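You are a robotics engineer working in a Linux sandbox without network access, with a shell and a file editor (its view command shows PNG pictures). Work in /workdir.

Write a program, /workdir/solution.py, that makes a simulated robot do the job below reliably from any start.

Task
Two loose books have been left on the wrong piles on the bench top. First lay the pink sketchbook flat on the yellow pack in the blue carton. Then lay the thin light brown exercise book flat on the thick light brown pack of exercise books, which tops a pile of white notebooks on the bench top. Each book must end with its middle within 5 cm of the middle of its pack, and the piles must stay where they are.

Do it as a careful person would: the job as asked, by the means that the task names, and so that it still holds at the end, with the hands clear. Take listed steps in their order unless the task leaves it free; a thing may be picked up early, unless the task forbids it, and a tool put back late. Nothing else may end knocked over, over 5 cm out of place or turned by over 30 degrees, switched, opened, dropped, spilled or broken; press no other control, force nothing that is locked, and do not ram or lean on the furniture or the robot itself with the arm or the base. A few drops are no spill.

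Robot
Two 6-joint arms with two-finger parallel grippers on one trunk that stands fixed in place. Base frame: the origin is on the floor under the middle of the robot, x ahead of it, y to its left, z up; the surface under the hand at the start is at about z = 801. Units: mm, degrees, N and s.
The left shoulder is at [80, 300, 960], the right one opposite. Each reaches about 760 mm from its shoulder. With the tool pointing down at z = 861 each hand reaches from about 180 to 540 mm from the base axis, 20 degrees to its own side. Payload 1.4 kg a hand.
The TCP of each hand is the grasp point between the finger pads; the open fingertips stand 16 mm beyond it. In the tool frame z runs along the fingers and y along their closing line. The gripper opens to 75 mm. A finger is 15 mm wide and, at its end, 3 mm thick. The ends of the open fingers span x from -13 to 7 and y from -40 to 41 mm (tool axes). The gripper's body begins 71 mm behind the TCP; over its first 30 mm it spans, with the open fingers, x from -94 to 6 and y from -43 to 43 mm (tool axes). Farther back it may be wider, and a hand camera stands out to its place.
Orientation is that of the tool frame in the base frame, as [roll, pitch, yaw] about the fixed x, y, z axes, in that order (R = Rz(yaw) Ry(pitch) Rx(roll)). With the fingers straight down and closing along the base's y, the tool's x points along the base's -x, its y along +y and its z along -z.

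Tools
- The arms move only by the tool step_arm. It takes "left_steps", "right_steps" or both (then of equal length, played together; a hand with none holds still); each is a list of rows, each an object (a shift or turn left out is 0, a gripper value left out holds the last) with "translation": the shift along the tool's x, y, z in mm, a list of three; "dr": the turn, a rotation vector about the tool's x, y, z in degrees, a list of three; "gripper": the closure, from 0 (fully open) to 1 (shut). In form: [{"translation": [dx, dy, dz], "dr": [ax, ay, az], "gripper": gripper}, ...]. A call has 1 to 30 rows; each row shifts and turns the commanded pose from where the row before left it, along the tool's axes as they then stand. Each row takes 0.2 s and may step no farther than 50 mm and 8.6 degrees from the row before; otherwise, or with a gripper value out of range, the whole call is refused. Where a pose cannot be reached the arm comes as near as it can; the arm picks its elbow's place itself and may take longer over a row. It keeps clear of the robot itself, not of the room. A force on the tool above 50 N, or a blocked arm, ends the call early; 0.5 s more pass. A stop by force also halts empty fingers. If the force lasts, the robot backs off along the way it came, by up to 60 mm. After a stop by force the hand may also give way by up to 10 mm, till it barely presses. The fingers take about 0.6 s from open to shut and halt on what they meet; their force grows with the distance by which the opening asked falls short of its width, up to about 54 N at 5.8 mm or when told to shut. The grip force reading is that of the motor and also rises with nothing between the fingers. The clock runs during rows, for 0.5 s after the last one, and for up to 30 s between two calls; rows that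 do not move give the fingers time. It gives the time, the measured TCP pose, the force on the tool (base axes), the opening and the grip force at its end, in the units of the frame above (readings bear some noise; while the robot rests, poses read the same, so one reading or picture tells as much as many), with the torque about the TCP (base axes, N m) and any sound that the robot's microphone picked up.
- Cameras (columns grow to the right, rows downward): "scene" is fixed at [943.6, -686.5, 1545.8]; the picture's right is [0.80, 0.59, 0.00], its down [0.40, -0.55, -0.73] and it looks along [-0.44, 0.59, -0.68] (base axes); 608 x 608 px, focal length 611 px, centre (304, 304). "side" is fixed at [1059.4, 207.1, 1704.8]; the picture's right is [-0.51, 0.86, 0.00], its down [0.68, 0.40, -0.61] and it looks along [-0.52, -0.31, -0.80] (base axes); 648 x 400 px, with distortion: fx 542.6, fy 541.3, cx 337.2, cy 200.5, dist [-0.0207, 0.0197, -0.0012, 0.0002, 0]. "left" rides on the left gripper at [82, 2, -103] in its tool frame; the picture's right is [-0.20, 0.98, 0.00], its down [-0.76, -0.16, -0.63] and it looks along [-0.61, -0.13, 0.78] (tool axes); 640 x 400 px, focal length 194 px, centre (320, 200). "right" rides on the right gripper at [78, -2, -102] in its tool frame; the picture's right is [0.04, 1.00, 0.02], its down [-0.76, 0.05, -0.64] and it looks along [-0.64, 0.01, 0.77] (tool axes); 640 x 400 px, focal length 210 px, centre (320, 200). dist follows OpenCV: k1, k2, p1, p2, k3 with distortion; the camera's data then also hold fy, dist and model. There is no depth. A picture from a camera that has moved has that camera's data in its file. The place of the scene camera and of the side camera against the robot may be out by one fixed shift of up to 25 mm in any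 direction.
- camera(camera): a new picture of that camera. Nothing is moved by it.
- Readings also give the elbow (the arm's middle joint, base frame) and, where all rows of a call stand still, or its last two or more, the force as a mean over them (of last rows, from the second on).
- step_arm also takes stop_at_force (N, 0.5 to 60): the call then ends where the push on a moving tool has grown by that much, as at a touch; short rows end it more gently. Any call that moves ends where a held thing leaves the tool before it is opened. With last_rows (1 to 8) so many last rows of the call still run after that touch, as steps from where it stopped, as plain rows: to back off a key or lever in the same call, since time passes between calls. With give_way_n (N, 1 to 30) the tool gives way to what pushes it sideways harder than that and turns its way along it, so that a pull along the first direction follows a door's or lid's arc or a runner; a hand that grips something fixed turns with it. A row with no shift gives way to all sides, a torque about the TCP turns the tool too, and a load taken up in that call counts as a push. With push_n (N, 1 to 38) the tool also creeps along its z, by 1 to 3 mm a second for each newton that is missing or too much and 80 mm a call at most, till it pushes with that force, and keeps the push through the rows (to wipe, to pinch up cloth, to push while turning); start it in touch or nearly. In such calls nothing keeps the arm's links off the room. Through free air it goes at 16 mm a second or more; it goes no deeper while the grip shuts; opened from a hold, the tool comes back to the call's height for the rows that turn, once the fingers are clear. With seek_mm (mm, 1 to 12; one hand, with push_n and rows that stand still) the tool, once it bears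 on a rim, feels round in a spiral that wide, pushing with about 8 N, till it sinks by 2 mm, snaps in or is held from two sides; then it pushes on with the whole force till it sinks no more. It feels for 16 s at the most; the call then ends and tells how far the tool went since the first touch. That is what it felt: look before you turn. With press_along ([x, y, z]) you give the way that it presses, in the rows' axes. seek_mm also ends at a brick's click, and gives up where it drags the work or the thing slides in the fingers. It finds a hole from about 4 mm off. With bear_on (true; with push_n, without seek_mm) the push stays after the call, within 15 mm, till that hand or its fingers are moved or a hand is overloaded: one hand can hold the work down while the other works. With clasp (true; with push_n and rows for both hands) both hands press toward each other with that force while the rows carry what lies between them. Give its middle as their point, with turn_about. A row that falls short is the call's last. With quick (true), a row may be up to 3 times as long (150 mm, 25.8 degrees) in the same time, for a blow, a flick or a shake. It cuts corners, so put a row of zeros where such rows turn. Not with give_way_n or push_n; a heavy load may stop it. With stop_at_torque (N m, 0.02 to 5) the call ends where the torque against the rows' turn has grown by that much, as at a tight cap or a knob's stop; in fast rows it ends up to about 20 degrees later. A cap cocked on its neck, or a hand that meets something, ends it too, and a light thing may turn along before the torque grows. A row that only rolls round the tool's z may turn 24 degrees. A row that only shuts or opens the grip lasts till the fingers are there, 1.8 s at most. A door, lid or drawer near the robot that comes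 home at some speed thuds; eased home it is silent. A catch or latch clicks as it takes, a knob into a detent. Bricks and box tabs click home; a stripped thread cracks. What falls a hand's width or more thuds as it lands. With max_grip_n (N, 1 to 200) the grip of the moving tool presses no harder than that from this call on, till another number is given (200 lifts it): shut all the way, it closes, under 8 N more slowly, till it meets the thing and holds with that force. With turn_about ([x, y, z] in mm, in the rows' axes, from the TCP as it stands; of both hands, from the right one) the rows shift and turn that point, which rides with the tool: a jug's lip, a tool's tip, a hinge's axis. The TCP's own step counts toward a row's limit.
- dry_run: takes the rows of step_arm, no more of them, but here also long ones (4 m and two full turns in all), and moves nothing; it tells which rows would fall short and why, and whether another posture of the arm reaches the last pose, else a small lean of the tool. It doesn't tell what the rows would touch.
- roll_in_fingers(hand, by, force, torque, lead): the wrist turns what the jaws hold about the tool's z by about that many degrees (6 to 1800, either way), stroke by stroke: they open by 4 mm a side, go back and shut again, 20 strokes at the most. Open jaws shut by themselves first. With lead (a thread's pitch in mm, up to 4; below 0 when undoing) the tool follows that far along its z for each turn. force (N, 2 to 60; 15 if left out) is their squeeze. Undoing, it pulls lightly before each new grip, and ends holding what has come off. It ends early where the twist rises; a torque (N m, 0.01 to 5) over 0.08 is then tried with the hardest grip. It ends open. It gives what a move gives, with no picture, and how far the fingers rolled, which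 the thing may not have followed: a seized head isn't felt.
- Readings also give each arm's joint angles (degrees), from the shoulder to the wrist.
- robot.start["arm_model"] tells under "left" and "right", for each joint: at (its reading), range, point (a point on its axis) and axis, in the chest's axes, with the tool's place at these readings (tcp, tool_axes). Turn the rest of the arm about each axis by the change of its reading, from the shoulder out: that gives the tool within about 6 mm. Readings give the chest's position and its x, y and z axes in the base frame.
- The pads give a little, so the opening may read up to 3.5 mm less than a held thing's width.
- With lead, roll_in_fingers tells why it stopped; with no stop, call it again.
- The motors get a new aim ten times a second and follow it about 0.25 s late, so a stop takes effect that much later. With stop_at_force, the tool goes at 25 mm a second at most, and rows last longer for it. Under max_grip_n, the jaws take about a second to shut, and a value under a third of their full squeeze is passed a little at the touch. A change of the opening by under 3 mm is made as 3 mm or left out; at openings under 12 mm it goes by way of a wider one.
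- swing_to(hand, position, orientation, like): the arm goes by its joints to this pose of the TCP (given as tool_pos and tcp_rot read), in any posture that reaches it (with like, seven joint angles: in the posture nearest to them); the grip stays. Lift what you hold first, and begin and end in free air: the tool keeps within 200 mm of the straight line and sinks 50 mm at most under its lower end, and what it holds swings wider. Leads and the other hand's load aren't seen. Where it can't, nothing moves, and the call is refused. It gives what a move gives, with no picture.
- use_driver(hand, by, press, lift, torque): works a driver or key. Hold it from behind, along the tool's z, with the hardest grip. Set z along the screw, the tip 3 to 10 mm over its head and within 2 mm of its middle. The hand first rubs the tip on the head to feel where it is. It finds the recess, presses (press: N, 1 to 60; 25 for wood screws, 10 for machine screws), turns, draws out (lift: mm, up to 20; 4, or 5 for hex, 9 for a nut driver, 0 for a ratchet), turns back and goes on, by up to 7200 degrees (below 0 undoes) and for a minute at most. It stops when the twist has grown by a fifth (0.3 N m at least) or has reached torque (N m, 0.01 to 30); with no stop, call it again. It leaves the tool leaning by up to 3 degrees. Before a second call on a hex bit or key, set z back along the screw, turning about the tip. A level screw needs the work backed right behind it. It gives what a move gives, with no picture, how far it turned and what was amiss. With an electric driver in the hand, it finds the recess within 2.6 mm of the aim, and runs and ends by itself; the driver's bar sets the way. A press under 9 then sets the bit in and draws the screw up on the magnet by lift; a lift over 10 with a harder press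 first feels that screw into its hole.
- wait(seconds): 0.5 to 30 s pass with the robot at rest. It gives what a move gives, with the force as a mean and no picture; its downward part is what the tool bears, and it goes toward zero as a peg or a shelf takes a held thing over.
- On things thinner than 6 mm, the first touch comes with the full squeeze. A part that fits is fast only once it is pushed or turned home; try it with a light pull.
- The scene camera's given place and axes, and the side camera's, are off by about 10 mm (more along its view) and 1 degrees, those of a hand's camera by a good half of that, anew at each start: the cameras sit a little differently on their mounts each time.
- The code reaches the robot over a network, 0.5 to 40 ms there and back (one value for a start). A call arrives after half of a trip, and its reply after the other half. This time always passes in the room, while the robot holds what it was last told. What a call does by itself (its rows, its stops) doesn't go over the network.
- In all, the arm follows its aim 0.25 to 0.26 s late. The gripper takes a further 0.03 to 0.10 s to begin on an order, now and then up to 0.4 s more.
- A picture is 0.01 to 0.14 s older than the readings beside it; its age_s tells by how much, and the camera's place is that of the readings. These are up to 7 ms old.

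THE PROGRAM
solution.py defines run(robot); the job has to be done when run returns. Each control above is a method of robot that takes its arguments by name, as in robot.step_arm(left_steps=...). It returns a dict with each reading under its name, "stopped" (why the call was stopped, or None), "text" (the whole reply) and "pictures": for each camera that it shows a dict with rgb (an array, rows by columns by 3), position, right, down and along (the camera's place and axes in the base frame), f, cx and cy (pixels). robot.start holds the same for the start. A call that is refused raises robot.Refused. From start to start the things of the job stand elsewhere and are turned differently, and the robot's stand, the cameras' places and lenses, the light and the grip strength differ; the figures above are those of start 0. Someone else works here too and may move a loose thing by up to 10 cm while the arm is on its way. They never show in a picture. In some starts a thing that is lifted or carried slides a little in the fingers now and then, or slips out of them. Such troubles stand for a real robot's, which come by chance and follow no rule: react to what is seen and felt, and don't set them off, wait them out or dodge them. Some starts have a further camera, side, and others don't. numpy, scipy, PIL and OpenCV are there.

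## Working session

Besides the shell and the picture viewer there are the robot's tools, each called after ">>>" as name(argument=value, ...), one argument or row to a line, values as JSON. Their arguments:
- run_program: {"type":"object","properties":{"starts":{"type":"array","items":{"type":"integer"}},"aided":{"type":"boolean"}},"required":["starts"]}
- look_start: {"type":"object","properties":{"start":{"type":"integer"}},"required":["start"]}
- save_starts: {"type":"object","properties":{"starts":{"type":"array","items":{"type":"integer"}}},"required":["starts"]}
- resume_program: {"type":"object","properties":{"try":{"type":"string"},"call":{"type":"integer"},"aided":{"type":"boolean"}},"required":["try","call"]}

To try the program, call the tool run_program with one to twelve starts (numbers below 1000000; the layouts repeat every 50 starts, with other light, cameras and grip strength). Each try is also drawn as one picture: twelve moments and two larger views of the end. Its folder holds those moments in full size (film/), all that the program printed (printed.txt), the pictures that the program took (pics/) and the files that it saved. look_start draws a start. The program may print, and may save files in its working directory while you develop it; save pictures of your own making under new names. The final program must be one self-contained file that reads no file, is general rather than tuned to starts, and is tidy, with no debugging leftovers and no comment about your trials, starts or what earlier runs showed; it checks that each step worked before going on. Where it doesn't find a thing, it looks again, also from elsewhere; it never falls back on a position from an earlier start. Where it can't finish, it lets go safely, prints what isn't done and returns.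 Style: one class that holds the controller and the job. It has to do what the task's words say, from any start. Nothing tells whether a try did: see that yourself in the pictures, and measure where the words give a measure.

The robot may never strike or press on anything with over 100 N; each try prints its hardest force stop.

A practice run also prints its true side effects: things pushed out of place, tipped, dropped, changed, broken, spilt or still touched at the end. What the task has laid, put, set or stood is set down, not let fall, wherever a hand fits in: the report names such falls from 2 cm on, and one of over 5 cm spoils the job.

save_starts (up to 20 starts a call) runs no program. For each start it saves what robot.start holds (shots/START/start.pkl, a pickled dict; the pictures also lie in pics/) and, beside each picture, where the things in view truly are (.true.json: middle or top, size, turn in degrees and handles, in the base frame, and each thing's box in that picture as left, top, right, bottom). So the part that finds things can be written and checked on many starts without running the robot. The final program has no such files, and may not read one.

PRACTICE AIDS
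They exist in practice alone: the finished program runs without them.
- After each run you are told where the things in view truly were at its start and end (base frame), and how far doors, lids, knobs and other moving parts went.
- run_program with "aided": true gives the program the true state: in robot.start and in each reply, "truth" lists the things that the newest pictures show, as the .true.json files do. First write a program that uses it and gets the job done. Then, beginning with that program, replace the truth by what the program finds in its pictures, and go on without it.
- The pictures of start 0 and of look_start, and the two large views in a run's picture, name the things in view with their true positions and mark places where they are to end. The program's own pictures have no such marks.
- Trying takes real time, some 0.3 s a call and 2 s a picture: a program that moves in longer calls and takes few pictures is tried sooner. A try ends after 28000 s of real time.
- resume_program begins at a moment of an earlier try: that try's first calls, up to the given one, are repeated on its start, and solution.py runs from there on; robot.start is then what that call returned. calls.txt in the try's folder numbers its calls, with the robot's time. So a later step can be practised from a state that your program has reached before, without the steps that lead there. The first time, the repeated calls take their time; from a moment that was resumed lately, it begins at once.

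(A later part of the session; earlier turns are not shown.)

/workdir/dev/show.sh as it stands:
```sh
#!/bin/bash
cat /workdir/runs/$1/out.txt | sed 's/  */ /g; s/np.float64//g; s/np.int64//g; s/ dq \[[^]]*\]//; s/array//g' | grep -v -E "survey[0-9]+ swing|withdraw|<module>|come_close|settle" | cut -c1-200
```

>>> run_program(
  starts=[0,7,18,22],
  aided=true,
)

```text
start 0: the program ran to its end; ended at 83 s after 62 calls; force stops 0; side effects: none; picture: runs/012_start0/film.png
truly, at the start (base frame, mm): sketchbook middle [675.0, -92.0, 916.0], turned -164.0 degrees; small notebook pack of five middle [613.0, 156.0, 934.0], turned -89.0 degrees; exercise book middle [663.0, -374.0, 904.0], turned -90.0 degrees; exercise book pack of six middle [696.0, -133.0, 891.0], turned -164.0 degrees; display carton middle [598.0, 171.0, 854.0], turned -90.0 degrees; small notebook pack of five middle [613.0, 156.0, 900.0], turned -90.0 degrees; small notebook pack of five middle [616.0, 156.0, 862.0], turned -89.0 degrees; bench basket pull handle middle [676.0, 366.0, 1027.0], turned to -0.0 degrees (shut 0.0, open 140.0); small notebook pack of five middle [708.0, -374.0, 886.0], turned -90.0 degrees; notebook pack of five middle [728.0, -374.0, 854.0], turned -90.0 degrees; notebook pack of five middle [728.0, -374.0, 819.0], turned -90.0 degrees; notebook pack of five middle [727.0, -104.0, 854.0], turned -2.0 degrees; notebook pack of five middle [727.0, -104.0, 819.0], turned -2.0 degrees; bench basket front left wheel middle [780.0, 218.0, 832.0], turned to 0.0 degrees (shut 0.0, open 360.0)
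truly, at the end (base frame, mm): sketchbook middle [590.0, 155.0, 953.0], turned -124.0 degrees; small notebook pack of five middle [613.0, 156.0, 934.0], turned -89.0 degrees; exercise book middle [681.0, -134.0, 914.0], turned -80.0 degrees; exercise book pack of six middle [696.0, -133.0, 891.0], turned -164.0 degrees; small notebook pack of five middle [613.0, 156.0, 900.0], turned -90.0 degrees; bench basket pull handle middle [676.0, 366.0, 1027.0], turned to -0.0 degrees (shut 0.0, open 140.0)
truly, parts that move: bench basket pull handle turns from 0 (shut) to 140 (open) degrees: -0 at the start, -0 to -0 on the way, -0 at the end; bench basket front left wheel turns from 0 (shut) to 360 (open) degrees: 0 at the start, 0 to 0 on the way, 0 at the end; bench basket front handle turns from 0 (shut) to 92 (open) degrees: -0 at the start, -0 to -0 on the way, -0 at the end
pinch:sk lay:sk pinch:ex lay:ex [20, 16]

start 7: the program ran to its end; ended at 90 s after 67 calls; force stops 0; side effects: spare pack was pushed out of place; exercise c doesn't lie flat; spare pack hangs over the edge; picture: runs/012_start7/film.png
truly, at the start (base frame, mm): sketchbook middle [631.0, -64.0, 912.0], turned -100.0 degrees; small notebook pack of five middle [595.0, 220.0, 930.0], turned -96.0 degrees; exercise book middle [613.0, -342.0, 900.0], turned -95.0 degrees; exercise book pack of six middle [677.0, -64.0, 887.0], turned -100.0 degrees; small notebook pack of five middle [658.0, -346.0, 882.0], turned -95.0 degrees; notebook pack of five middle [678.0, -348.0, 850.0], turned -95.0 degrees; notebook pack of five middle [678.0, -348.0, 815.0], turned -95.0 degrees; small notebook pack of five middle [595.0, 220.0, 896.0], turned -97.0 degrees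; small notebook pack of five middle [598.0, 219.0, 858.0], turned -96.0 degrees; display carton middle [598.0, 207.0, 852.0], turned -95.0 degrees; notebook pack of five middle [711.0, -58.0, 850.0], turned 2.0 degrees; notebook pack of five middle [711.0, -58.0, 815.0], turned 2.0 degrees; rubber stamp middle [673.0, -600.0, 836.0], turned -113.0 degrees; bench basket pull handle middle [693.0, 394.0, 1023.0], turned to -0.0 degrees (shut 0.0, open 140.0)
truly, at the end (base frame, mm): sketchbook middle [591.0, 215.0, 949.0], turned -51.0 degrees; small notebook pack of five middle [595.0, 220.0, 930.0], turned -96.0 degrees; exercise book middle [745.0, -140.0, 883.0], turned -149.0 degrees; exercise book pack of six middle [671.0, 10.0, 887.0], turned -79.0 degrees; small notebook pack of five middle [595.0, 220.0, 896.0], turned -97.0 degrees; small notebook pack of five middle [598.0, 220.0, 858.0], turned -96.0 degrees
truly, parts that move: bench basket pull handle turns from 0 (shut) to 140 (open) degrees: -0 at the start, -0 to -0 on the way, -0 at the end; bench basket front handle turns from 0 (shut) to 92 (open) degrees: -0 at the start, -0 to -0 on the way, -0 at the end; bench basket front left wheel turns from 0 (shut) to 360 (open) degrees: 0 at the start, 0 to 0 on the way, 0 at the end; scanner power switch turns from -9 (shut) to 9 (open) degrees: 9 at the start, 9 to 9 on the way, 9 at the end
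pinch:sk lay:sk pinch:ex lay:ex [4, None]

start 18: the program ran to its end; ended at 85 s after 66 calls; force stops 0; side effects: none; picture: runs/012_start18/film.png
truly, at the start (base frame, mm): sketchbook middle [707.0, 62.0, 918.0], turned 170.0 degrees; small notebook pack of five middle [663.0, 306.0, 936.0], turned -95.0 degrees; exercise book middle [655.0, -245.0, 906.0], turned -97.0 degrees; exercise book pack of six middle [708.0, 16.0, 893.0], turned 170.0 degrees; display carton middle [654.0, 303.0, 854.0], turned -97.0 degrees; small notebook pack of five middle [655.0, 305.0, 826.0], turned 83.0 degrees; small notebook pack of five middle [663.0, 306.0, 902.0], turned -96.0 degrees; small notebook pack of five middle [665.0, 306.0, 864.0], turned -95.0 degrees; small notebook pack of five middle [699.0, -251.0, 888.0], turned -97.0 degrees; rubber stamp middle [604.0, -527.0, 842.0], turned -148.0 degrees; notebook pack of five middle [719.0, -253.0, 856.0], turned -97.0 degrees; notebook pack of five middle [719.0, -253.0, 821.0], turned -97.0 degrees; bench basket pull handle middle [754.0, 488.0, 1029.0], turned to -0.0 degrees (shut 0.0, open 140.0); marker pen middle [789.0, -461.0, 812.0], turned -50.0 degrees; notebook pack of five middle [743.0, 32.0, 856.0], turned -8.0 degrees; notebook pack of five middle [743.0, 32.0, 821.0], turned -8.0 degrees
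truly, at the end (base frame, mm): sketchbook middle [661.0, 309.0, 955.0], turned 151.0 degrees; small notebook pack of five middle [663.0, 306.0, 935.0], turned -95.0 degrees; exercise book middle [694.0, 22.0, 916.0], turned -96.0 degrees; exercise book pack of six middle [708.0, 16.0, 893.0], turned 170.0 degrees
truly, parts that move: bench basket pull handle turns from 0 (shut) to 140 (open) degrees: -0 at the start, -0 to -0 on the way, -0 at the end; bench basket front left wheel turns from 0 (shut) to 360 (open) degrees: 0 at the start, 0 to 0 on the way, 0 at the end; bench basket front handle turns from 0 (shut) to 92 (open) degrees: -0 at the start, -0 to -0 on the way, -0 at the end; white ruled notebook cover turns from 0 (shut) to 180 (open) degrees: -0 at the start, -0 to -0 on the way, -0 at the end
pinch:sk lay:sk pinch:ex lay:ex [4, 16]

start 22: the program ran to its end; ended at 186 s after 146 calls; force stops 0; side effects: none; picture: runs/012_start22/film.png
truly, at the start (base frame, mm): sketchbook middle [721.0, 47.0, 913.0], turned 127.0 degrees; small notebook pack of five middle [594.0, 286.0, 931.0], turned -86.0 degrees; exercise book middle [701.0, -254.0, 901.0], turned -85.0 degrees; exercise book pack of six middle [690.0, 14.0, 888.0], turned 127.0 degrees; small notebook pack of five middle [594.0, 286.0, 897.0], turned -87.0 degrees; display carton middle [591.0, 284.0, 849.0], turned -85.0 degrees; small notebook pack of five middle [596.0, 286.0, 859.0], turned -86.0 degrees; small notebook pack of five middle [593.0, 284.0, 821.0], turned 91.0 degrees; small notebook pack of five middle [746.0, -250.0, 883.0], turned -85.0 degrees; notebook pack of five middle [766.0, -248.0, 851.0], turned -85.0 degrees; notebook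 pack of five middle [766.0, -248.0, 816.0], turned -85.0 degrees; bench basket pull handle middle [652.0, 485.0, 1024.0], turned to -0.0 degrees (shut 0.0, open 140.0)
truly, at the end (base frame, mm): sketchbook middle [579.0, 284.0, 950.0], turned 136.0 degrees; small notebook pack of five middle [594.0, 286.0, 931.0], turned -86.0 degrees; exercise book middle [688.0, 25.0, 911.0], turned -66.0 degrees; exercise book pack of six middle [697.0, 13.0, 888.0], turned 129.0 degrees; small notebook pack of five middle [594.0, 286.0, 897.0], turned -87.0 degrees; small notebook pack of five middle [596.0, 286.0, 859.0], turned -86.0 degrees; display carton middle [591.0, 284.0, 849.0], turned -85.0 degrees; small notebook pack of five middle [593.0, 284.0, 821.0], turned 91.0 degrees
truly, parts that move: bench basket pull handle turns from 0 (shut) to 140 (open) degrees: -0 at the start, -0 to -0 on the way, -0 at the end; bench basket front left wheel turns from 0 (shut) to 360 (open) degrees: 0 at the start, 0 to 0 on the way, 0 at the end; bench basket front handle turns from 0 (shut) to 92 (open) degrees: -0 at the start, -0 to -0 on the way, -0 at the end
slide:sk slide:sk slide:sk slide:sk pinch:sk lay:sk pinch:ex lay:ex [13, 16]
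```

```bash
cd /workdir/dev && ./show.sh 012_start7
```

```text
 T sketchbook [ 631. -64. 916.5 -100. 0. ]
 T yellow pack [595. 220. 945. -96. 0.]
 T exercise book [ 613. -342. 903. -95. 0.]
 T brown pack [ 677. -64. 907. -100. 0.]
 T blue pack [ 658. -346. 897. -95. 0.]
UPDATE 12 ['scene', 'side', 'left', 'right'] sk[4 4 3 0]1.0 ex[5 4 2 0]1.0 ye[3 4 2 0]0.9 bl[3 4 2 0]0.4 br[3 5 3 0]0.3 [ 2.7 1.6 -5.7 1.4 4.9 -3.9]
PLAN sketchbook {'cost': (22.2), 'hand': 'right', 'spot': ([-50.1, 79.4]), 'angle': (-59.7), 'roll': (-90), 'pitch': (10), 'slide': ([0., 0., 0.])}
ACT pinch sketchbook 
 #13 reach_out684 swing678 r tip [ 488.7 -115.2 963.8] err [-2.4 0.4 -2.5] gap 47.5
UPDATE 19 ['scene', 'side', 'right'] sk[ 0 3 9 -1]1.0 ex[-1 2 8 0]1.0 ye[-1 2 7 0]0.9 bl[-2 3 8 0]0.4 br[-2 3 9 0]0.3 [ 9. 0.6 -13.4 1. 5.8 -0.6]
 #20 pinch900 move654 r tip [ 484.9 -117.3 923.7] err [-1.3 -1. -2.9] gap 47.5
 #21 pinch902 move654 r tip [ 508.7 -107. 927.2] err [0.8 1.2 0.2] gap 47.5
 #22 pinch902 move654 r tip [548.3 -93.4 928.1] err [0.7 0.6 1.1] gap 47.5
 T sketchbook [ 632. -65. 937.5 -101. 10. ]
 #23 pinch904 move654 r tip [547.9 -94.1 961.4] err [ 0.8 0.3 -5. ] gap 8.6
 #24 pinch905 grip659 r tip [547.9 -93.9 961.4] err [ 0.8 0.5 -5. ] gap 8.6
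UPDATE 28 ['scene', 'side'] sk[0 3 8 0]0.9 ex[0 2 7 0]1.0 ye[-1 2 7 0]0.9 bl[-2 3 8 0]0.4 br[-1 3 8 0]0.4 [ -9.3 -23.9 13.4 -0. -0.3 0.3]
GRASP [-48.3 77.2] -59 [-0.4 1.3]
ACT lay sketchbook 
 T sketchbook [ 634. -64. 973.5 -101. 5. ]
 #29 lay918 move654 r tip [548.4 -93.8 993.2] err [ 0.6 0.1 -0.4] gap 8.6
 T sketchbook [587. 188. 973.5 -61. 6. ]
 #30 lay921 move654 r tip [539.8 123.3 996.3] err [-0.5 -0.2 2.4] gap 8.6
UPDATE 34 ['scene', 'side'] sk[ 0 5 11 0]0.9 ex[ 0 3 10 0]1.0 ye[-1 3 9 0]0.4 bl[-2 4 10 0]0.4 br[-1 3 10 0]0.9 [-10.8 -23.5 16. -0. -0.3 0.3]
GRASP [-38.2 76. ] -59 [-2.4 -0.9]
 T sketchbook [591. 214. 964.5 -51. 6. ]
 #35 lay928 move654 r tip [559. 141.7 985. ] err [-0. 0.1 5.7] gap 8.6
 T sketchbook [591. 214. 953.5 -51. 0. ]
 #36 let_go888 move654 r tip [559.2 144.8 970.8] err [-0.2 1.8 5.2] gap 48.2
 #38 let_go892 move654 r tip [535.5 81.6 959.2] err [-1.1 -0.3 -5.8] gap 48.2
UPDATE 46 ['scene', 'side', 'right'] sk[ 0 4 10 0]1.0 ex[ 0 2 10 0]1.0 ye[-2 2 9 0]0.4 bl[-2 3 10 0]0.4 br[-1 1 9 0]0.9 [-0.6 3.9 0. 1.3 5. -3.4]
PLAN exercise book {'cost': (22.1), 'hand': 'right', 'spot': ([-69.8, 73.6]), 'angle': (-54.8), 'roll': (-90), 'pitch': (10), 'slide': ([0., 0., 0.])}
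ACT pinch exercise book 
 #47 reach_out684 swing678 r tip [ 487.1 -428.3 943.2] err [-2.3 2.5 -4.3] gap 46.9
UPDATE 53 ['scene', 'side', 'right'] sk[-1 4 10 0]1.0 ex[ 0 3 10 0]1.0 ye[-3 2 9 0]0.4 bl[-2 3 10 1]0.4 br[-2 2 9 0]0.9 [ 3.1 -1.2 -0.2 -0.8 3.8 -6.3]
 #54 pinch900 move654 r tip [ 482.9 -433.2 917.1] err [ 2.6 -0.1 -0.2] gap 46.9
 #55 pinch902 move654 r tip [ 503.1 -421.7 919.1] err [ 2.9 -0.3 1.7] gap 46.9
 #57 pinch902 move654 r tip [ 538.6 -400.5 919.6] err [ 2. -0.2 2.3] gap 46.9
 T exercise book [ 614. -342. 925. -95. 14.]
 #59 pinch904 move654 r tip [ 538. -400.3 956.4] err [ 1.3 0.1 -2.4] gap 5.0
 #60 pinch905 grip659 r tip [ 538. -400.5 956.5] err [ 1.3 -0.1 -2.3] gap 5.0
UPDATE 64 ['scene', 'side'] sk[-1 4 10 0]1.0 ex[-1 2 10 0]0.9 ye[-3 2 9 0]0.4 bl[-1 3 10 1]0.4 br[-2 2 9 0]0.9 [-13.1 -23.8 12.3 -0.2 -0.3 0.5]
GRASP [71.4 68.1] -144 [-1.6 3. ]
ACT lay exercise book 
 T exercise book [ 617. -344. 928. -94. 14.]
 #65 lay918 move654 r tip [ 538.2 -399.5 962.1] err [0.1 1. 3.2] gap 5.0
 T exercise book [ 684. -122. 934. -78. 29.]
 T brown pack [670. 10. 907. -80. 0.]
 #66 lay921 move654 r tip [ 622.9 -175.9 987.2] err [ 10.9 -14.6 27.4] gap 5.0
UPDATE 70 ['scene', 'side'] sk[-1 5 10 0]1.0 ex[-2 31 59 -4]0.8 ye[-3 2 9 0]0.4 bl[1 3 9 1]0.8 br[-2 0 6 0]0.7 [-13.4 -23.4 13.1 -0.1 -0.3 0.5]
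GRASP [70.4 76. ] -142 [4.5 0.7]
 T exercise book [694. -86. 961. -66. 58.]
 #71 lay921 move654 r tip [ 642.6 -125.3 1023.5] err [ 17.7 -21.8 52.3] gap 5.0
UPDATE 75 ['scene', 'side'] sk[-2 5 10 1]1.0 ex[ 1 44 63 -12]0.5 ye[-4 3 8 0]0.4 bl[1 4 9 1]0.8 br[-1 2 8 1]0.6 [-14.5 -22.9 13.4 -0.1 -0.2 0.6]
GRASP [70.4 76. ] -142 [4.5 0.7]
 T exercise book [710. -73. 952. -78. 51.]
 #76 lay928 move654 r tip [ 651.9 -116.4 1000.3] err [ 18.2 -28.3 70.8] gap 5.0
 T exercise book [ 745. -140. 886. -149. 17.]
 #77 let_go888 move654 r tip [636.8 -82.9 933. ] err [3.6 2.7 7.2] gap 47.9
 #79 let_go892 move654 r tip [ 600.7 -141.6 922.4] err [ 0.1 0.2 -3. ] gap 47.9
UPDATE 87 ['scene', 'side', 'right'] sk[-2 5 10 1]1.0 ex[-8 -5 28 -9]0.7 ye[-4 3 9 0]0.4 bl[ 1 2 10 1]1.0 br[-2 4 8 1]0.8 [-0.3 2.3 -0.4 1.4 4.9 -3.5]
Not done: the exercise book does not lie on the middle of the brown pack.
```

View /workdir/runs/012_start7/film.png

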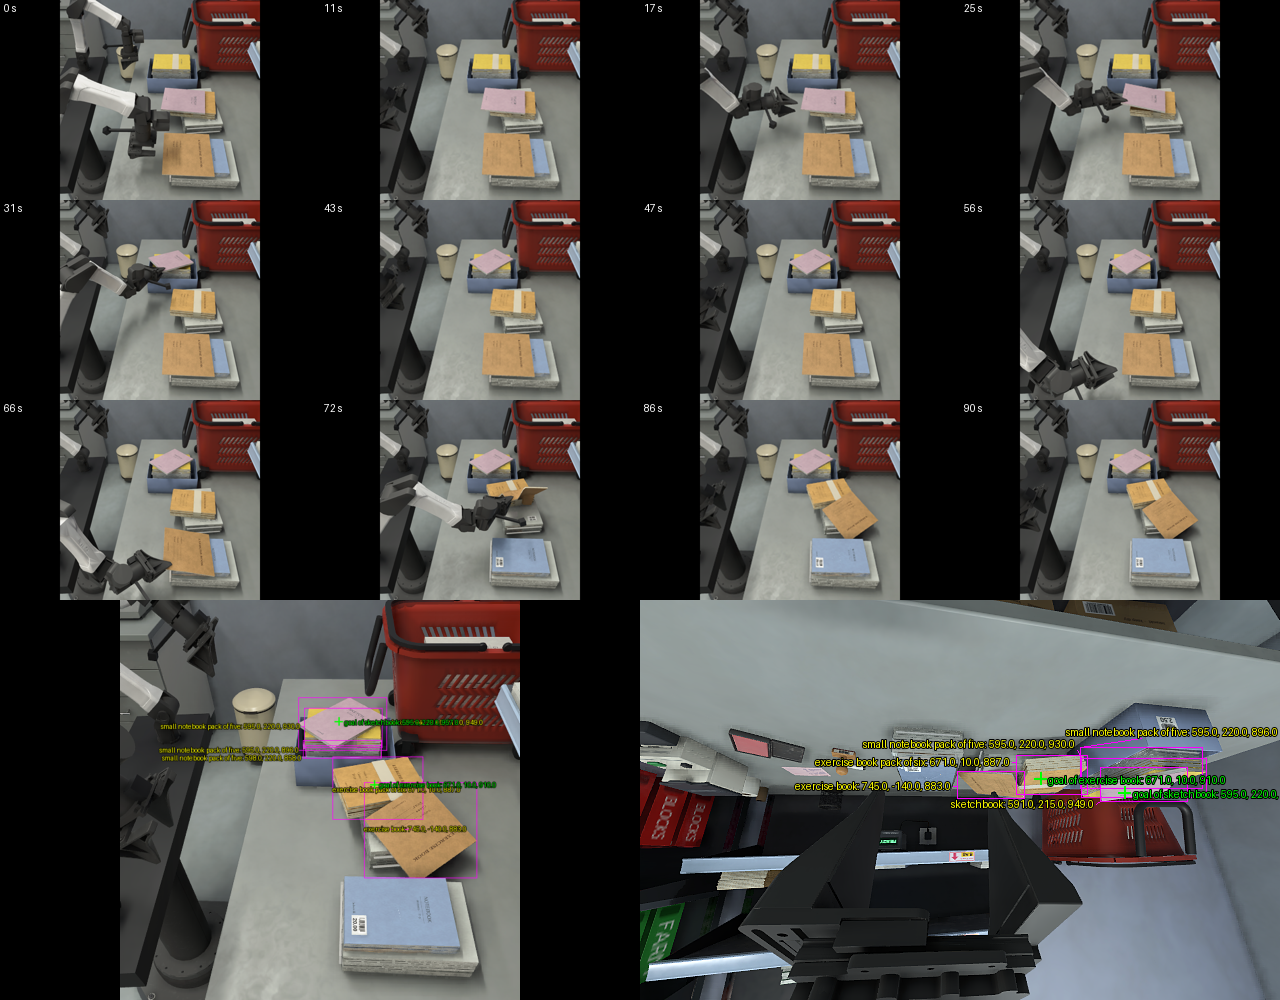

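```bash
cd /workdir/dev && ./show.sh 012_start22 | cut -c1-170; ./show.sh 012_start18 | grep -E "T sk|T ex|GRASP|PLAN|lay|let_go"; ./show.sh 012_start0 | grep -E "T sk|T ex|GRASP|PLAN"
```

```text
 T sketchbook [721. 47. 917.5 127. 0. ]
 T yellow pack [594. 286. 946. -86. 0.]
 T exercise book [ 701. -254. 904. -85. 0.]
 T brown pack [690. 14. 908. 127. 0.]
 T blue pack [ 746. -250. 898. -85. 0.]
UPDATE 12 ['scene', 'side', 'left', 'right'] sk[-2 0 0 0]1.0 ex[-4 -1 -1 0]1.0 ye[-4 -1 0 1]0.9 bl[-5 -2 -2 0]0.4 br[-2 -2 1 0]0.3 [-0.2 -1. 0.5 -0.9 0.9 3.9]
PLAN sketchbook {'cost': (66.7), 'hand': 'left', 'spot': ([54.4, 81.3]), 'angle': (-126.6), 'roll': (90), 'pitch': (10), 'slide': ([-18.6, 24.9, 0. ])}
ACT slide sketchbook ('left', ([-14.8, 19.8, 0. ]), ([663.6, 55.8, 931.2]))
 #13 reach_out684 swing678 l tip [622.1 66.9 983. ] err [ 2.7 -3.2 4.1] gap 0.0
UPDATE 19 ['scene', 'side', 'left'] sk[ 0 -2 1 -1]1.0 ex[-2 -3 0 -1]1.0 ye[-2 -2 1 0]0.8 bl[-3 -4 0 0]0.4 br[ 1 -4 2 -1]0.3 [-3.8 1.4 -3.4 -0.2 1.9 3.1]
 #20 slide858 move654 l tip [671. 47.8 939.1] err [ -2.6 0.5 -10.8] gap 0.0
 #21 slide859 move654 l tip [674.9 47.3 929.3] err [ 1. 0.1 -2.7] gap 0.0
 #22 slide861 move654 l tip [676. 46.5 923.5] err [ 1.9 -0.6 3.4] gap 0.0
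 #23 put_right955 slide862 l tip [674.3 46.3 922. ] err [ 0.3 -0.8 2. ] gap 0.0
 #24 put_right955 slide863 l tip [673. 48.7 921. ] err [-0.9 1.5 1. ] gap 0.0
 T sketchbook [719. 49. 917.5 126. 0. ]
 #25 slide864 move654 l tip [660.3 67. 921.4] err [ 1. -0. 1.4] gap 0.0
 #26 put_right955 slide865 l tip [660.9 66.1 923. ] err [ 1.5 -0.8 2.9] gap 0.0
 #27 slide866 move654 l tip [660.6 66. 955. ] err [ 1.2 -0.9 4.9] gap 0.0
UPDATE 35 ['scene', 'side', 'left'] sk[ 0 -3 2 0]1.0 ex[-3 -4 0 -1]1.0 ye[-1 -3 1 0]0.9 bl[-3 -5 0 0]0.3 br[ 0 -4 2 -1]0.5 [-0.2 0.3 -1.2 0.1 1.4 3.4]
PLAN sketchbook {'cost': (64.6), 'hand': 'left', 'spot': ([54.8, 81.2]), 'angle': (-125.8), 'roll': (90), 'pitch': (10), 'slide': ([-16.2, 22. , 0. ])}
ACT slide sketchbook ('left', ([-13.3, 18. , 0. ]), ([664.2, 55.7, 932.7]))
 #36 reach_out684 swing678 l tip [620.9 69.3 981.9] err [ 4.6 -2.6 5.1] gap 0.0
UPDATE 42 ['scene', 'side', 'left'] sk[ 1 -3 2 0]1.0 ex[-2 -4 1 -1]1.0 ye[ 0 -3 2 0]0.8 bl[-3 -5 1 0]0.4 br[ 1 -5 2 -1]0.5 [-2.7 0.4 -2.3 -0.2 2. 3. ]
 #43 slide858 move654 l tip [673.4 47.8 948.6] err [ 0.4 -0.6 -2.1] gap 0.0
 #44 slide859 move654 l tip [673.7 47.7 931. ] err [ 0.6 -0.7 -1.8] gap 0.0
 #45 slide861 move654 l tip [674.4 47.2 924.1] err [ 1.2 -1.1 3.2] gap 0.0
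 #46 put_right955 slide862 l tip [673.1 47.5 922.5] err [-0. -0.8 1.7] gap 0.0
 #47 put_right955 slide863 l tip [671.5 50.3 922.7] err [-1.5 1.9 1.9] gap 0.0
 #48 slide864 move654 l tip [661.1 66.1 922.5] err [ 1.2 -0.3 1.7] gap 0.0
 #49 put_right955 slide865 l tip [661.8 65.5 924.3] err [ 1.9 -0.7 3.4] gap 0.0
 #50 slide866 move654 l tip [661.6 65.7 958.2] err [ 1.6 -0.6 7.3] gap 0.0
UPDATE 58 ['scene', 'side', 'left'] sk[ 0 -2 2 -1]1.0 ex[-3 -4 1 -1]1.0 ye[ 0 -3 2 0]0.9 bl[-4 -6 1 0]0.4 br[ 1 -5 2 -1]0.5 [ 1.6 0. 0.3 -0.1 1. 3.4]
PLAN sketchbook {'cost': (63.1), 'hand': 'left', 'spot': ([55. , 81.2]), 'angle': (-125.2), 'roll': (90), 'pitch': (10), 'slide': ([-14.5, 19.9, 0. ])}
ACT slide sketchbook ('left', ([-12.3, 16.8, 0. ]), ([663.6, 56.5, 933.2]))
 #59 reach_out684 swing678 l tip [619.3 68.9 984. ] err [ 2.8 -2.8 5.7] gap 0.0
UPDATE 65 ['scene', 'side', 'left'] sk[ 0 -3 3 -1]1.0 ex[-3 -5 1 -1]1.0 ye[ 1 -3 2 0]0.8 bl[-3 -6 1 0]0.4 br[ 1 -5 3 -1]0.5 [-3. -0.5 -1.9 -0.1 2. 2.7]
 #66 slide858 move654 l tip [673.4 52. 952.2] err [0.9 2.2 1.1] gap 0.0
 #67 slide859 move654 l tip [672.5 51.3 929. ] err [ 0.3 1.4 -4. ] gap 0.0
 #69 slide861 move654 l tip [673.7 49.5 925.3] err [ 1.2 -0.2 4.1] gap 0.0
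 #70 put_right955 slide862 l tip [671.6 49.5 923.2] err [-0.9 -0.2 2. ] gap 0.0
 T sketchbook [717. 51. 917.5 126. 0. ]
 #71 put_right955 slide863 l tip [669.2 53.5 923.1] err [-3.2 3.7 2. ] gap 0.0
 #72 slide864 move654 l tip [659.5 67.3 923.1] err [-0.7 0.7 2. ] gap 0.0
 #73 put_right955 slide865 l tip [659.4 66.9 924.4] err [-0.8 0.3 3.2] gap 0.0
 #74 slide866 move654 l tip [663.1 65.1 970. ] err [ 2.6 -1.3 18.7] gap 0.0
UPDATE 82 ['scene', 'side', 'left'] sk[ 0 -3 3 -1]1.0 ex[-3 -5 1 -1]1.0 ye[ 1 -4 2 0]0.9 bl[-4 -6 1 0]0.4 br[ 1 -6 3 -1]0.5 [ 1.4 0.2 0.3 -0. 1.2 3.2]
PLAN sketchbook {'cost': (61.2), 'hand': 'left', 'spot': ([55.2, 81.1]), 'angle': (-124.6), 'roll': (90), 'pitch': (10), 'slide': ([-12.4, 17.1, 0. ])}
ACT slide sketchbook ('left', ([-11. , 15.1, 0. ]), ([657.5, 43.2, 933.6]))
 #83 reach_out684 swing678 l tip [611.9 56.3 985.1] err [ 1.3 -2.3 5.9] gap 0.0
UPDATE 89 ['scene', 'side', 'left'] sk[ 0 -4 3 -1]1.0 ex[-3 -5 1 -1]1.0 ye[ 1 -4 2 0]0.8 bl[-4 -7 1 0]0.4 br[ 1 -6 3 -1]0.5 [-2.5 0.1 -1.9 -0.1 1.9 2.8]
 #90 slide858 move654 l tip [665.5 36.2 952.6] err [-0.3 0. 1.2] gap 0.0
 #91 slide859 move654 l tip [664.6 36.7 926.6] err [-1. 0.4 -6.7] gap 0.0
 #93 slide861 move654 l tip [666.4 35.7 925.4] err [ 0.5 -0.4 4. ] gap 0.0
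 #94 put_right955 slide862 l tip [661.3 36.3 923.4] err [-4.3 0.1 2.1] gap 0.0
 #95 put_right955 slide863 l tip [661.5 38.9 923. ] err [-4.2 2.6 1.7] gap 0.0
 T sketchbook [715. 53. 917.5 125. 0. ]
 #96 slide864 move654 l tip [653.5 51.6 923.3] err [-1.5 0.3 1.9] gap 0.0
 #97 put_right955 slide865 l tip [654.8 50.9 924.5] err [-0.3 -0.3 3.1] gap 0.0
 #98 slide866 move654 l tip [656.5 49.7 965.3] err [ 1.2 -1.4 13.7] gap 0.0
UPDATE 106 ['scene', 'side', 'left'] sk[ 1 -5 3 -1]1.0 ex[-3 -6 1 -1]1.0 ye[ 1 -4 2 0]0.9 bl[-4 -7 1 -1]0.4 br[ 1 -6 3 -1]0.5 [ 2. 0.3 -0.4 -0. 1.3 3.1]
PLAN sketchbook {'cost': (34.4), 'hand': 'left', 'spot': ([62.1, 72.3]), 'angle': (-124.0), 'roll': (90), 'pitch': (10), 'slide': ([0., 0., 0.])}
ACT pinch sketchbook 
 #107 reach_out684 swing678 l tip [558.6 60.6 962.1] err [-1.4 1.7 -1.6] gap 49.0
UPDATE 113 ['scene', 'side', 'left'] sk[ 1 -5 3 -1]1.0 ex[-4 -6 2 -1]1.0 ye[ 1 -4 3 0]0.9 bl[-4 -7 2 -1]0.4 br[ 0 -7 3 -1]0.5 [ 1.2 -0.5 -4.2 -2. 0.9 0.3]
 #114 pinch900 move654 l tip [560. 61.2 920.9] err [-0.6 1.3 -1.4] gap 49.0
 #115 pinch902 move654 l tip [584.7 59.4 925.1] err [ 1.1 -0.5 2.6] gap 49.0
 T sketchbook [720. 53. 917.5 127. 0. ]
 T brown pack [696. 13. 908. 129. 0.]
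 #116 pinch902 move654 l tip [623.2 55.3 923.7] err [-2.4 -4.5 1.3] gap 49.0
 T sketchbook [722. 54. 935.5 126. 11. ]
 #119 pinch904 move654 l tip [627.5 60.9 956.1] err [ 2.1 1.1 -6.7] gap 8.9
 #120 pinch905 grip659 l tip [627.5 60.9 955.9] err [ 2.1 1.1 -6.9] gap 8.9
UPDATE 124 ['scene', 'side'] sk[ 1 -6 4 -1]1.0 ex[-4 -6 2 -1]1.0 ye[ 1 -4 3 0]0.9 bl[-4 -7 2 -1]0.4 br[ 0 -7 3 -1]0.4 [ 6. -9.2 19.7 -0.1 0.5 -1.3]
GRASP [66.2 71.6] -126 [-0.2 0.1]
ACT lay sketchbook 
 T sketchbook [724. 53. 974.5 126. 8. ]
 #125 lay918 move654 l tip [629.3 61.3 991.7] err [ 1.9 0.4 -4.8] gap 8.9
 T sketchbook [556. 279. 979.5 135. 8. ]
 #126 lay921 move654 l tip [460.4 271.8 993. ] err [-1.9 -1.7 -3.5] gap 8.9
UPDATE 130 ['scene', 'side'] sk[ 3 -3 5 0]0.9 ex[-4 -6 2 -1]1.0 ye[ 1 -3 3 0]0.4 bl[-4 -7 2 -1]0.4 br[ 1 -7 3 -1]0.9 [ 6.2 -9.1 20.8 -0.1 0.5 -1.3]
GRASP [67.4 73.1] -125 [-1.1 0.1]
 T sketchbook [579. 284. 969.5 136. 7. ]
 #131 lay928 move654 l tip [482.9 277. 980.6] err [ 0.7 -0.9 1.3] gap 8.9
 T sketchbook [579. 284. 954.5 136. 0. ]
 #132 let_go888 move654 l tip [482. 277.9 958.2] err [-1.2 -0.2 -1.4] gap 48.1
 #133 let_go892 move654 l tip [417.6 268.2 959.1] err [-1.6 1.1 -0.6] gap 48.1
UPDATE 141 ['scene', 'side', 'left'] sk[ 3 -2 4 -1]1.0 ex[-4 -6 2 -1]1.0 ye[ 1 -4 3 0]0.4 bl[-4 -7 1 -1]0.4 br[ 0 -7 3 -1]0.9 [-0.2 0.2 0.6 0.1 1.3 3. ]
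PLAN exercise book {'cost': (14.6), 'hand': 'left', 'spot': ([54.6, 74.1]), 'angle': (-123.8), 'roll': (90), 'pitch': (10), 'slide': ([0., 0., 0.])}
ACT pinch exercise book 
 #142 reach_out684 swing678 l tip [ 566.8 -183.4 951.7] err [-0.8 -2.3 1.1] gap 48.1
UPDATE 148 ['scene', 'side', 'left'] sk[ 3 -2 4 -1]1.0 ex[-3 -6 2 -1]1.0 ye[ 1 -4 3 0]0.4 bl[-3 -7 2 -1]0.4 br[ 1 -7 3 -1]0.9 [-4. 0.6 -9.1 -1. 2.4 0.5]
 #149 pinch900 move654 l tip [ 567.3 -181.4 913.6] err [-0.2 -1.5 3.2] gap 48.1
 #150 pinch902 move654 l tip [ 587. -191.7 914.1] err [-0.4 -0.3 3.7] gap 48.1
 #152 pinch902 move654 l tip [ 624.1 -212.8 911.2] err [ 0.3 -0.5 0.9] gap 48.1
 T exercise book [ 702. -253. 924. -86. 10.]
 #153 pinch904 move654 l tip [ 623. -211. 938.8] err [ -0.5 1. -10.2] gap 4.9
 #154 pinch905 grip659 l tip [ 623. -211.1 938.5] err [ -0.5 0.9 -10.5] gap 4.9
UPDATE 158 ['scene', 'side'] sk[ 4 -2 4 -1]1.0 ex[-3 -7 -2 0]0.9 ye[ 1 -4 3 0]0.4 bl[-3 -7 2 -1]0.4 br[ 1 -7 3 -1]0.9 [ 6.8 -7.7 22.1 -0.2 0.5 -1.3]
GRASP [54.9 73.9] -124 [1.8 1. ]
ACT lay exercise book 
 T exercise book [ 700. -251. 954. -87. 21.]
 #159 lay918 move654 l tip [ 623.2 -211.4 988.2] err [-0.1 0. 15.1] gap 4.9
 T exercise book [ 700. -250. 948. -88. 22.]
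 T exercise book [ 700. -251. 938. -87. 19.]
 T exercise book [669. 28. 951. -67. 19.]
 #162 lay921 move654 l tip [582.6 40.4 978.5] err [ 1.3 -1.9 5.5] gap 4.9
UPDATE 166 ['scene', 'side'] sk[ 4 -2 4 -1]1.0 ex[ 3 -7 10 1]0.9 ye[ 1 -4 3 0]0.4 bl[-2 -7 2 -1]1.0 br[ 1 -7 4 -1]0.5 [ 7.5 -7.5 23.4 -0.2 0.5 -1.2]
GRASP [54.4 75.2] -124 [-5.6 -2.4]
 T exercise book [672. 28. 982. -67. 21.]
 #167 lay921 move654 l tip [ 586.2 39.4 1011.9] err [ 2.3 -1.7 9.3] gap 4.9
UPDATE 171 ['scene', 'side'] sk[ 4 -2 4 -1]1.0 ex[ 2 -4 7 1]0.9 ye[ 1 -4 3 0]0.4 bl[-2 -7 2 -1]1.0 br[ 2 -7 4 -1]0.5 [ 7.9 -7.6 23.3 -0.2 0.5 -1.2]
GRASP [51.7 76.1] -123 [-8.5 -3.2]
 T exercise book [690. 25. 972. -67. 21.]
 #172 lay928 move654 l tip [ 604.3 36.6 1002.4] err [ 0.8 -0.2 10.4] gap 4.9
 T exercise book [688. 25. 914. -66. 0.]
 #173 let_go888 move654 l tip [598.1 38.2 920.8] err [-2. 0.6 -1.2] gap 48.1
 #174 let_go892 move654 l tip [534.9 49.7 920.1] err [-1.2 0.9 -1.8] gap 48.1
UPDATE 182 ['scene', 'side', 'left'] sk[ 4 -2 4 -1]1.0 ex[ 1 -5 4 -1]0.8 ye[ 1 -5 3 0]0.4 bl[-2 -7 2 -1]1.0 br[ 1 -7 4 -1]0.3 [ 0.3 1.8 0.8 -0.1 0.9 3.1]
 T sketchbook [707. 62. 922.5 170. 0. ]
 T exercise book [ 655. -245. 909. -97. 0.]
PLAN sketchbook {'cost': (53.2), 'hand': 'left', 'spot': ([ 52.6, -82.4]), 'angle': (-160.1), 'roll': (-90), 'pitch': (24), 'slide': ([0., 0., 0.])}
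 T sketchbook [713. 64. 958.5 169. 24. ]
GRASP [ 51.3 -84.3] -160 [-0.2 1.9]
ACT lay sketchbook 
 T sketchbook [714. 69. 992.5 170. 12. ]
 #29 lay918 move654 l tip [684.8 158.1 988.3] err [-1.2 0.3 -3.7] gap 8.6
 T sketchbook [645. 316. 997.5 151. 11. ]
 #30 lay921 move654 l tip [648.7 412.7 997.8] err [0.7 2.2 5.4] gap 8.6
GRASP [ 48.7 -81.8] -160 [-0.4 5. ]
 T sketchbook [661. 308. 975.5 151. 6. ]
 #35 lay928 move654 l tip [665.1 403.7 972.9] err [-0.2 0. 2.7] gap 8.6
 T sketchbook [661. 309. 959.5 151. 0. ]
 #36 let_go888 move654 l tip [667.7 404.6 957.8] err [1.1 1. 3.7] gap 48.1
 #37 let_go892 move654 l tip [602.3 414.9 951.1] err [-0.3 0.2 -2.8] gap 48.1
PLAN exercise book {'cost': (11.6), 'hand': 'right', 'spot': ([-9. , 70.1]), 'angle': (-83.1), 'roll': (-90), 'pitch': (10), 'slide': ([0., 0., 0.])}
 T exercise book [ 656. -246. 924. -97. 10.]
GRASP [-8.1 70.3] -83 [-0.5 1.7]
ACT lay exercise book 
 T exercise book [ 657. -246. 939. -97. 9.]
 #62 lay918 move654 r tip [ 590.2 -242.7 948.7] err [0.1 1.1 6.1] gap 5.2
 T exercise book [ 655. -246. 933. -97. 10.]
 T exercise book [677. 18. 939. -97. 8.]
 #64 lay921 move654 r tip [605.1 22.8 948. ] err [0.5 1.2 5.4] gap 5.2
GRASP [-7.9 76.2] -82 [-0.1 -0. ]
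 T exercise book [696. 23. 930. -97. 7.]
 #69 lay928 move654 r tip [625.5 24.7 936.5] err [0.8 1.1 6.9] gap 5.2
 T exercise book [697. 24. 921. -97. 2.]
 #70 let_go888 move654 r tip [627.6 26. 939.6] err [ 0.9 2.3 20.3] gap 47.5
 T exercise book [694. 22. 919. -96. 0.]
 #76 let_go892 move654 r tip [558.2 19.8 905.8] err [ -2.5 -3.5 -11.8] gap 47.7
 T sketchbook [ 675. -92. 920.5 -164. 0. ]
 T exercise book [ 663. -374. 907. -90. 0.]
PLAN sketchbook {'cost': (37.9), 'hand': 'right', 'spot': ([-51.4, 84.6]), 'angle': (3.9), 'roll': (-90), 'pitch': (10), 'slide': ([0., 0., 0.])}
 T sketchbook [ 676. -92. 933.5 -163. 10. ]
GRASP [-49.3 85.2] 4 [-0.2 -0.6]
 T sketchbook [ 677. -91. 978.5 -163. 6. ]
 T sketchbook [ 580. 142. 978.5 -123. 6. ]
GRASP [-51.6 85. ] 4 [ 0.6 -1. ]
 T sketchbook [ 590. 155. 966.5 -123. 6. ]
 T sketchbook [ 590. 155. 957.5 -124. 0. ]
PLAN exercise book {'cost': (13.1), 'hand': 'right', 'spot': ([-3.9, 69.4]), 'angle': (-89.9), 'roll': (-90), 'pitch': (10), 'slide': ([0., 0., 0.])}
 T exercise book [ 662. -374. 922. -90. 10.]
GRASP [-4.8 67.2] -90 [-0.3 0.8]
 T exercise book [ 663. -375. 943. -90. 9.]
 T exercise book [ 661. -375. 933. -90. 11.]
 T exercise book [ 660. -139. 948. -80. 9.]
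GRASP [-5.4 67. ] -90 [ 0.2 -3.4]
 T exercise book [ 682. -134. 940. -80. 9.]
 T exercise book [ 681. -134. 917. -80. 0.]
```

```bash
cd /workdir/runs/012_start22 && ls pics | tail -14; python3 -c "
import cv2,glob,numpy as np
f=sorted(glob.glob('pics/*scene.png'))[-4:-1]
print(f)
ims=[cv2.resize(cv2.imread(x)[150:520,170:540],None,fx=1.5,fy=1.5,interpolation=cv2.INTER_CUBIC) for x in f]
cv2.imwrite('/workdir/dev/m.png',np.hstack(ims))"
```

```text
156_scene.json
156_scene.png
157_side.json
157_side.png
159_scene.json
159_scene.png
160_side.json
160_side.png
167_left.json
167_left.png
169_scene.json
169_scene.png
170_side.json
170_side.png
['pics/150_scene.png', 'pics/156_scene.png', 'pics/159_scene.png']
```

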